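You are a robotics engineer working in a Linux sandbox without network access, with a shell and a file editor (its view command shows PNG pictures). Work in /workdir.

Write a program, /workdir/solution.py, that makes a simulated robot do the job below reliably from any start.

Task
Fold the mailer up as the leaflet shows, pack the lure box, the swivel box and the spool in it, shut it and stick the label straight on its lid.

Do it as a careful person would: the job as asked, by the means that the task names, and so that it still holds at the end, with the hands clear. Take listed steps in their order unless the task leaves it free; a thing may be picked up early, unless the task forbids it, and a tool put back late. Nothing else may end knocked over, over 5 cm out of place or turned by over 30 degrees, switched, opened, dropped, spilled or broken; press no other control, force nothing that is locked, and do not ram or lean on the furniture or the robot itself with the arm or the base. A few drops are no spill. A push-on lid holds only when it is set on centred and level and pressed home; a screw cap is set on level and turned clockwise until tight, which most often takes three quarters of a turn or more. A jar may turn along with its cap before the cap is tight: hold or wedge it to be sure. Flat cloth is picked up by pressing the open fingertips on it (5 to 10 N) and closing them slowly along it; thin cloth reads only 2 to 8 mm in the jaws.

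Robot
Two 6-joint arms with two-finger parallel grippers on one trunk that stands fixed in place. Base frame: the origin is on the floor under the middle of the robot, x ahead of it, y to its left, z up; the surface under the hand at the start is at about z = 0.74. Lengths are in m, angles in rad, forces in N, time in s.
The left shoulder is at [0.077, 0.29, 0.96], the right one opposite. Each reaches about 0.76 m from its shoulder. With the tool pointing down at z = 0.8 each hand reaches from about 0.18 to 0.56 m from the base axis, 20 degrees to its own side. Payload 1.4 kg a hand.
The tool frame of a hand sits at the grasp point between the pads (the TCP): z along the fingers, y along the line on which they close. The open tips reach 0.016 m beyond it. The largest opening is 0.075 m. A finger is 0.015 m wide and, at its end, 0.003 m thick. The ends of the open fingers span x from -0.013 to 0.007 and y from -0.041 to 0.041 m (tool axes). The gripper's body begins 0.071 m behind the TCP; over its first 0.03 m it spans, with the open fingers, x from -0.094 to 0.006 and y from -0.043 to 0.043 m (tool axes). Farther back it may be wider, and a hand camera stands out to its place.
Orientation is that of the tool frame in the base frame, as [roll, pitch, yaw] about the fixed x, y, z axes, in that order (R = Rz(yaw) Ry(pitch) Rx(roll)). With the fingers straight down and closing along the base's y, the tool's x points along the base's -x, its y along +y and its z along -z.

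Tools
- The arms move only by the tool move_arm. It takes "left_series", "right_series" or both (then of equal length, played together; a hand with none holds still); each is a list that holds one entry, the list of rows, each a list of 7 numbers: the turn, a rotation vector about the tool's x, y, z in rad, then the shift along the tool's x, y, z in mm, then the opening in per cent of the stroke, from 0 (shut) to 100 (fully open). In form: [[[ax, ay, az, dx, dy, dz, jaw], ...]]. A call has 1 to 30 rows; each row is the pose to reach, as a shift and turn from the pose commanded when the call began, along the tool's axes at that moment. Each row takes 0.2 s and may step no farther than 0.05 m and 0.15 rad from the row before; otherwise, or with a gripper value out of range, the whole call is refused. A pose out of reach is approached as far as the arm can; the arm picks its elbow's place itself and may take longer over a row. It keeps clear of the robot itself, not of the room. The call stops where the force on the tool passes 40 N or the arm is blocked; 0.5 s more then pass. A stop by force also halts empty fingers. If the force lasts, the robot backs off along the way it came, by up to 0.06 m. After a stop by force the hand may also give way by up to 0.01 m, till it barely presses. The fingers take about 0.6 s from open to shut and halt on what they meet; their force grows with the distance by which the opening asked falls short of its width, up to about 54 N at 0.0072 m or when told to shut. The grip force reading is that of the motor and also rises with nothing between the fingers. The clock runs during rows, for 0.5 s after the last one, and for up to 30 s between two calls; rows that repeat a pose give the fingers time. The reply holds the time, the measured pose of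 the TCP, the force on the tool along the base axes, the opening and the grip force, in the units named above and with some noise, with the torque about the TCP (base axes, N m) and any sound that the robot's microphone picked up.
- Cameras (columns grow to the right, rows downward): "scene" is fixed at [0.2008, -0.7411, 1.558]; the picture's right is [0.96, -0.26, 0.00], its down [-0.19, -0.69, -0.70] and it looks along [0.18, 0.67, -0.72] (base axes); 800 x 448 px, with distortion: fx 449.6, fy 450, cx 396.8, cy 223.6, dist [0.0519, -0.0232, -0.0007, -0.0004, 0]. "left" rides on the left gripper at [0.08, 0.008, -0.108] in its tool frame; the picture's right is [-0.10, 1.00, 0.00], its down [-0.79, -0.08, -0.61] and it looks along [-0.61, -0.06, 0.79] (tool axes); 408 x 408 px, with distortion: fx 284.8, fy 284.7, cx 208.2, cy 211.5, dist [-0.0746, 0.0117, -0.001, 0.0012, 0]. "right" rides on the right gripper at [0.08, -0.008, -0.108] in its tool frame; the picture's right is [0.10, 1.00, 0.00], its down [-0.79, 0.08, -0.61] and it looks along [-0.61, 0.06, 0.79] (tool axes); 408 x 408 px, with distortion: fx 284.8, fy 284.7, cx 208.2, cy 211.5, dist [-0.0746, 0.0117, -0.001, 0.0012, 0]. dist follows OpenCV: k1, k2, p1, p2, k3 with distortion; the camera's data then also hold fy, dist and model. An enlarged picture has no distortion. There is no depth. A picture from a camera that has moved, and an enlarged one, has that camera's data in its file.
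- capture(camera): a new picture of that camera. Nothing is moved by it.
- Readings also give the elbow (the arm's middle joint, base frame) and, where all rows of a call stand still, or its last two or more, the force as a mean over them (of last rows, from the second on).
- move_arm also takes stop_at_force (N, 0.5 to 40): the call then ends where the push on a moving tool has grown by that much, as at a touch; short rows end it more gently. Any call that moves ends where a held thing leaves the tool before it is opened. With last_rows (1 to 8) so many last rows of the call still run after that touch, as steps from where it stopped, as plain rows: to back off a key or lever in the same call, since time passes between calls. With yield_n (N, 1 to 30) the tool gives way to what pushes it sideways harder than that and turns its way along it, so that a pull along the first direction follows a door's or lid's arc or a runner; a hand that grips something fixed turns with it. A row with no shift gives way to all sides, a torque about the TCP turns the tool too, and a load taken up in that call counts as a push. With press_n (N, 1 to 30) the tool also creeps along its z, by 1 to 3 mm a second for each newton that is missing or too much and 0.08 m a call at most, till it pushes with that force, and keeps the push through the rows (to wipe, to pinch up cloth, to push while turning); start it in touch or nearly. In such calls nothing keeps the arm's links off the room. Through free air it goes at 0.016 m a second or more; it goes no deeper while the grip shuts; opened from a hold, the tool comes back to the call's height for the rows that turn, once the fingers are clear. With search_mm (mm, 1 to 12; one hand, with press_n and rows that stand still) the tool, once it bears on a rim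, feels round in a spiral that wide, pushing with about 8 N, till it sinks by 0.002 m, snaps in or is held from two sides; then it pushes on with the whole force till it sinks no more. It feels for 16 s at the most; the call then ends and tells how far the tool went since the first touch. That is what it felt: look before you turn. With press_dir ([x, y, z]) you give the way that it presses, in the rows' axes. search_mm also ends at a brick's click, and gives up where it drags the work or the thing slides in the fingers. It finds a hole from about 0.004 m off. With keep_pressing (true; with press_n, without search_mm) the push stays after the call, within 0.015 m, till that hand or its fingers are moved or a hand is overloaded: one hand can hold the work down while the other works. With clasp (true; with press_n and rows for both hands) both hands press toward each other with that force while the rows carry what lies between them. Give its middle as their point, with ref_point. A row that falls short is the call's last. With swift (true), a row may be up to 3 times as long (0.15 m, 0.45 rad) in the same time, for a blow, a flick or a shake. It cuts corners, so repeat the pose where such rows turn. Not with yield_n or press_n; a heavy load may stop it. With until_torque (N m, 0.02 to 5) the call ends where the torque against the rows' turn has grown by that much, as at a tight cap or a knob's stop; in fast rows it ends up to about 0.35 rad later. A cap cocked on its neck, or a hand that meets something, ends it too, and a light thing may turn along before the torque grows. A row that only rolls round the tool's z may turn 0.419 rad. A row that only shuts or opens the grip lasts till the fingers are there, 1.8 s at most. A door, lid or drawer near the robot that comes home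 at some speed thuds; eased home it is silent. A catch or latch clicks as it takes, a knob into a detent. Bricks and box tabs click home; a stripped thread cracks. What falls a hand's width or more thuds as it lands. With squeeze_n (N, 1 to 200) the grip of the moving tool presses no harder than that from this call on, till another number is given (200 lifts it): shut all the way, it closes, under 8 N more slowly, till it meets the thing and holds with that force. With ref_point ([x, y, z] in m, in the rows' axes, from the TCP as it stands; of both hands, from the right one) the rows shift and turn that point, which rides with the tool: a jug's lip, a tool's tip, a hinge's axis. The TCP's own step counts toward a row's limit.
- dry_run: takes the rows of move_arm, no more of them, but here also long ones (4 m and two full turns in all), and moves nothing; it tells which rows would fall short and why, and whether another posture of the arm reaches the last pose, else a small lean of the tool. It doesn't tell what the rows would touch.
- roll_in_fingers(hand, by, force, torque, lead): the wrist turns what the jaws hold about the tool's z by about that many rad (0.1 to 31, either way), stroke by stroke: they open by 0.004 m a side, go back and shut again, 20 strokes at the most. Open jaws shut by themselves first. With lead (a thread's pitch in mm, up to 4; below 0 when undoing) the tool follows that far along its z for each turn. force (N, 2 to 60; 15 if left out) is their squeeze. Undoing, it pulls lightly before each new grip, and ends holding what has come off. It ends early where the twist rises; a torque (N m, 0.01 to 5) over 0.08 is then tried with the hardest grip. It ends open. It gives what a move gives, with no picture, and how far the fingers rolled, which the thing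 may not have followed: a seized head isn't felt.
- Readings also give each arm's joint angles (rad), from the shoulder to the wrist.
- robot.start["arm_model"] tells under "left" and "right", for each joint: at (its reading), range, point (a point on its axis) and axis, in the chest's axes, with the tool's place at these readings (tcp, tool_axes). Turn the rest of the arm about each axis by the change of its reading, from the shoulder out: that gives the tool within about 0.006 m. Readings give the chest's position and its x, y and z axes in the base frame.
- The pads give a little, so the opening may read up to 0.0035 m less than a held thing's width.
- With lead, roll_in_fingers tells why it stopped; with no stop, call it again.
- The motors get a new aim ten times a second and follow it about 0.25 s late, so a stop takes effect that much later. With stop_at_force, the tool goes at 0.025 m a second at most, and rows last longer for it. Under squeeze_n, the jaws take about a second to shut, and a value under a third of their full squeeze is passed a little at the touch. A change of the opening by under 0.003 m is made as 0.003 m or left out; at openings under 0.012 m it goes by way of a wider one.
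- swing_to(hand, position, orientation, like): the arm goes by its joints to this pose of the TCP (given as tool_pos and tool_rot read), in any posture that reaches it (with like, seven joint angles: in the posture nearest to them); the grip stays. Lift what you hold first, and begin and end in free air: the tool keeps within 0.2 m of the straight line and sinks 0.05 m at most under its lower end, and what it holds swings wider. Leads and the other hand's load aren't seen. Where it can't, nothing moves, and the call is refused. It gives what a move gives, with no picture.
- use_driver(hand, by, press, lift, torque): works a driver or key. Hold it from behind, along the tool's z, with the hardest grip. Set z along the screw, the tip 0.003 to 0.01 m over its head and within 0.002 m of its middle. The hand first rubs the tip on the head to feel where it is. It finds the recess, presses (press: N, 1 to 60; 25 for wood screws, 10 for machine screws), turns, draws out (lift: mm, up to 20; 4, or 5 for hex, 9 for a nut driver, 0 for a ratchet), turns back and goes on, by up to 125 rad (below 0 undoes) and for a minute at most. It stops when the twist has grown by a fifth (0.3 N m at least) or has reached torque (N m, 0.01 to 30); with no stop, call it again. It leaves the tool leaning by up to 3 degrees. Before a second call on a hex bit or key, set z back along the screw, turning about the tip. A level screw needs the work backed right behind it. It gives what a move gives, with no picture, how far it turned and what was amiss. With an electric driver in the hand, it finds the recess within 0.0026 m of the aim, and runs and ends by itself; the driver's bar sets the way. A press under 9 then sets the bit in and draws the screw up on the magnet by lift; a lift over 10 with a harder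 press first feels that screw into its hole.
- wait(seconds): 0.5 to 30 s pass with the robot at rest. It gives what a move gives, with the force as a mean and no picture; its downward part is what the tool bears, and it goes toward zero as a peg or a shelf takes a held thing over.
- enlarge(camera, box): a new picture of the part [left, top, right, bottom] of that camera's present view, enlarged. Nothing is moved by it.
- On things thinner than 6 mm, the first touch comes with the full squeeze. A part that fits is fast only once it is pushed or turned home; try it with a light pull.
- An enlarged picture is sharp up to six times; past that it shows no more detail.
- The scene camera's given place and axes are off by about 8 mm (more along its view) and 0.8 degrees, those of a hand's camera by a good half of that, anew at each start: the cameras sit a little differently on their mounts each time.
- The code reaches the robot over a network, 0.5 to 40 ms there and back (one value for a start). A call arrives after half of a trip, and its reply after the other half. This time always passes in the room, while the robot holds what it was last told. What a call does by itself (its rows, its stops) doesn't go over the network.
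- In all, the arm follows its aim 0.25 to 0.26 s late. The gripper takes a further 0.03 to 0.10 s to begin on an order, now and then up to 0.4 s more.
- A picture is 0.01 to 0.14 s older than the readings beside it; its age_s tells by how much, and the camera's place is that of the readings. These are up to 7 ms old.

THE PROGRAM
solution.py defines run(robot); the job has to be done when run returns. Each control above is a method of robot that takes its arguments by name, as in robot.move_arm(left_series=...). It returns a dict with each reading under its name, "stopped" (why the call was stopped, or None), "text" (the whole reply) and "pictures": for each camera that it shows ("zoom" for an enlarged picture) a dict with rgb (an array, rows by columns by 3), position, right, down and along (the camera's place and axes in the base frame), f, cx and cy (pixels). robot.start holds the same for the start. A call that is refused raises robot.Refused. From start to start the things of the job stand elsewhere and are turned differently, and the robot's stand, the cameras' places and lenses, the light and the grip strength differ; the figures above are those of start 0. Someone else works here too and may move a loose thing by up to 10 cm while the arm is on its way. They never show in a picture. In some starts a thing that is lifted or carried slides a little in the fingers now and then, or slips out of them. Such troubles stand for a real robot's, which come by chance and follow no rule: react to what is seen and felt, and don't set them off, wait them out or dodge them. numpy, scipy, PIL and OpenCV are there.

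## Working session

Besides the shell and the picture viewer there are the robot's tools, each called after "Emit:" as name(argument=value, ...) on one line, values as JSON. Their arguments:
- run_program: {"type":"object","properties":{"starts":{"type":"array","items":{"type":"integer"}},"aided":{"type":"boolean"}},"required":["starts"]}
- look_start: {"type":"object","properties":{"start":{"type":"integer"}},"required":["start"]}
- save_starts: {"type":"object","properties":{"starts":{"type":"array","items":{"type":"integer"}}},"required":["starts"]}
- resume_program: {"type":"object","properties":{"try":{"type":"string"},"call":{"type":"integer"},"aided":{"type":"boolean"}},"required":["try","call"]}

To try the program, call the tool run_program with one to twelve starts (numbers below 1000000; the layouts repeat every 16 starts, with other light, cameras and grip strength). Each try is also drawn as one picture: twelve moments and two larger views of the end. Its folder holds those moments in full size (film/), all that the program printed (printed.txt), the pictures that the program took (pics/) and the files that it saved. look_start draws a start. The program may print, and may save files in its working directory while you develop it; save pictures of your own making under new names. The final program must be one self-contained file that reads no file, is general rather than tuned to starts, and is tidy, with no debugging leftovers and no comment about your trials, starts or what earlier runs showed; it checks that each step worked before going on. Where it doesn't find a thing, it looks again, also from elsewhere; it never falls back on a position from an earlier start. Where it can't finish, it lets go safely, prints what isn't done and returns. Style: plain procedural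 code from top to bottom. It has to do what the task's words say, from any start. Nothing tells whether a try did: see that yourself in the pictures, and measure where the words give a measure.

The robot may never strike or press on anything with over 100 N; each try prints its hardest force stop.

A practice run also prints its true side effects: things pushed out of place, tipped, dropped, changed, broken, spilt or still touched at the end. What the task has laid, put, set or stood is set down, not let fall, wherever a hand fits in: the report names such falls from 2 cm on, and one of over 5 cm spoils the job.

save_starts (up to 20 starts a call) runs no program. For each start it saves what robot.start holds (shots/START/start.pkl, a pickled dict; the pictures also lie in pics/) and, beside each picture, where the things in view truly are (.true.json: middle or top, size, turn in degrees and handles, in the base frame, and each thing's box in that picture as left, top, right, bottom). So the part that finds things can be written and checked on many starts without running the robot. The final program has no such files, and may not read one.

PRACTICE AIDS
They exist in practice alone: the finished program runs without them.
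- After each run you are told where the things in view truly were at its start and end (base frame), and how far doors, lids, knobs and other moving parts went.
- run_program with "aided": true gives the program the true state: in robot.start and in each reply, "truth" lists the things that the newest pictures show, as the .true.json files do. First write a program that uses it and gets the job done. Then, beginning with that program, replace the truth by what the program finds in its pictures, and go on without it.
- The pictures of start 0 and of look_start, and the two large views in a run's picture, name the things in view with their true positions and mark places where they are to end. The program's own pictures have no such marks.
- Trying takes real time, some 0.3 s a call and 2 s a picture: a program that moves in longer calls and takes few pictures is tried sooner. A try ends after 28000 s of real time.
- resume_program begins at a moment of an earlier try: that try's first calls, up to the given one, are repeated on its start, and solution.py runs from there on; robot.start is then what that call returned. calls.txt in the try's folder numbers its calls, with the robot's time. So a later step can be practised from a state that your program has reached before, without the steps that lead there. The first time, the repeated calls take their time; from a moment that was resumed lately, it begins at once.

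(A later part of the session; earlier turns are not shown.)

View /tmp/r146.jpg

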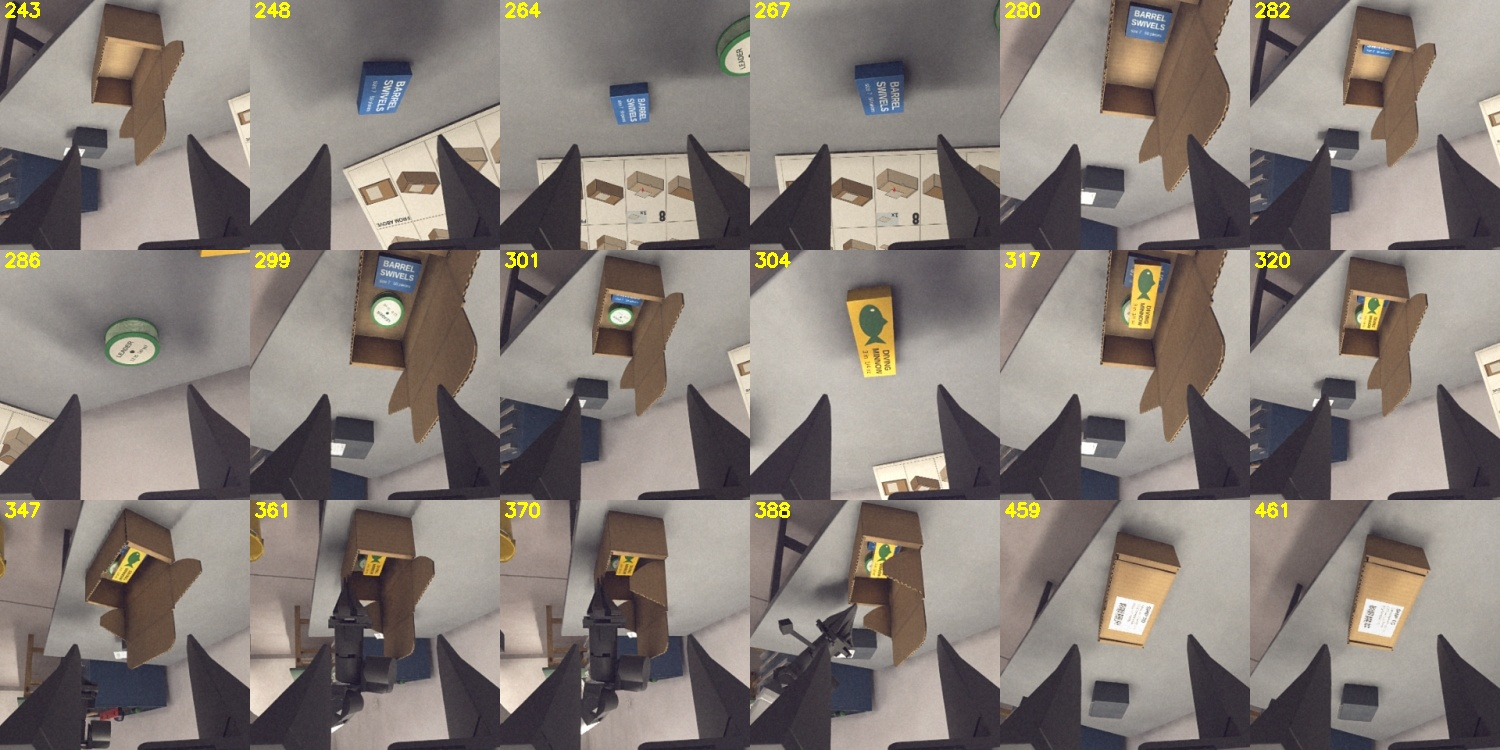

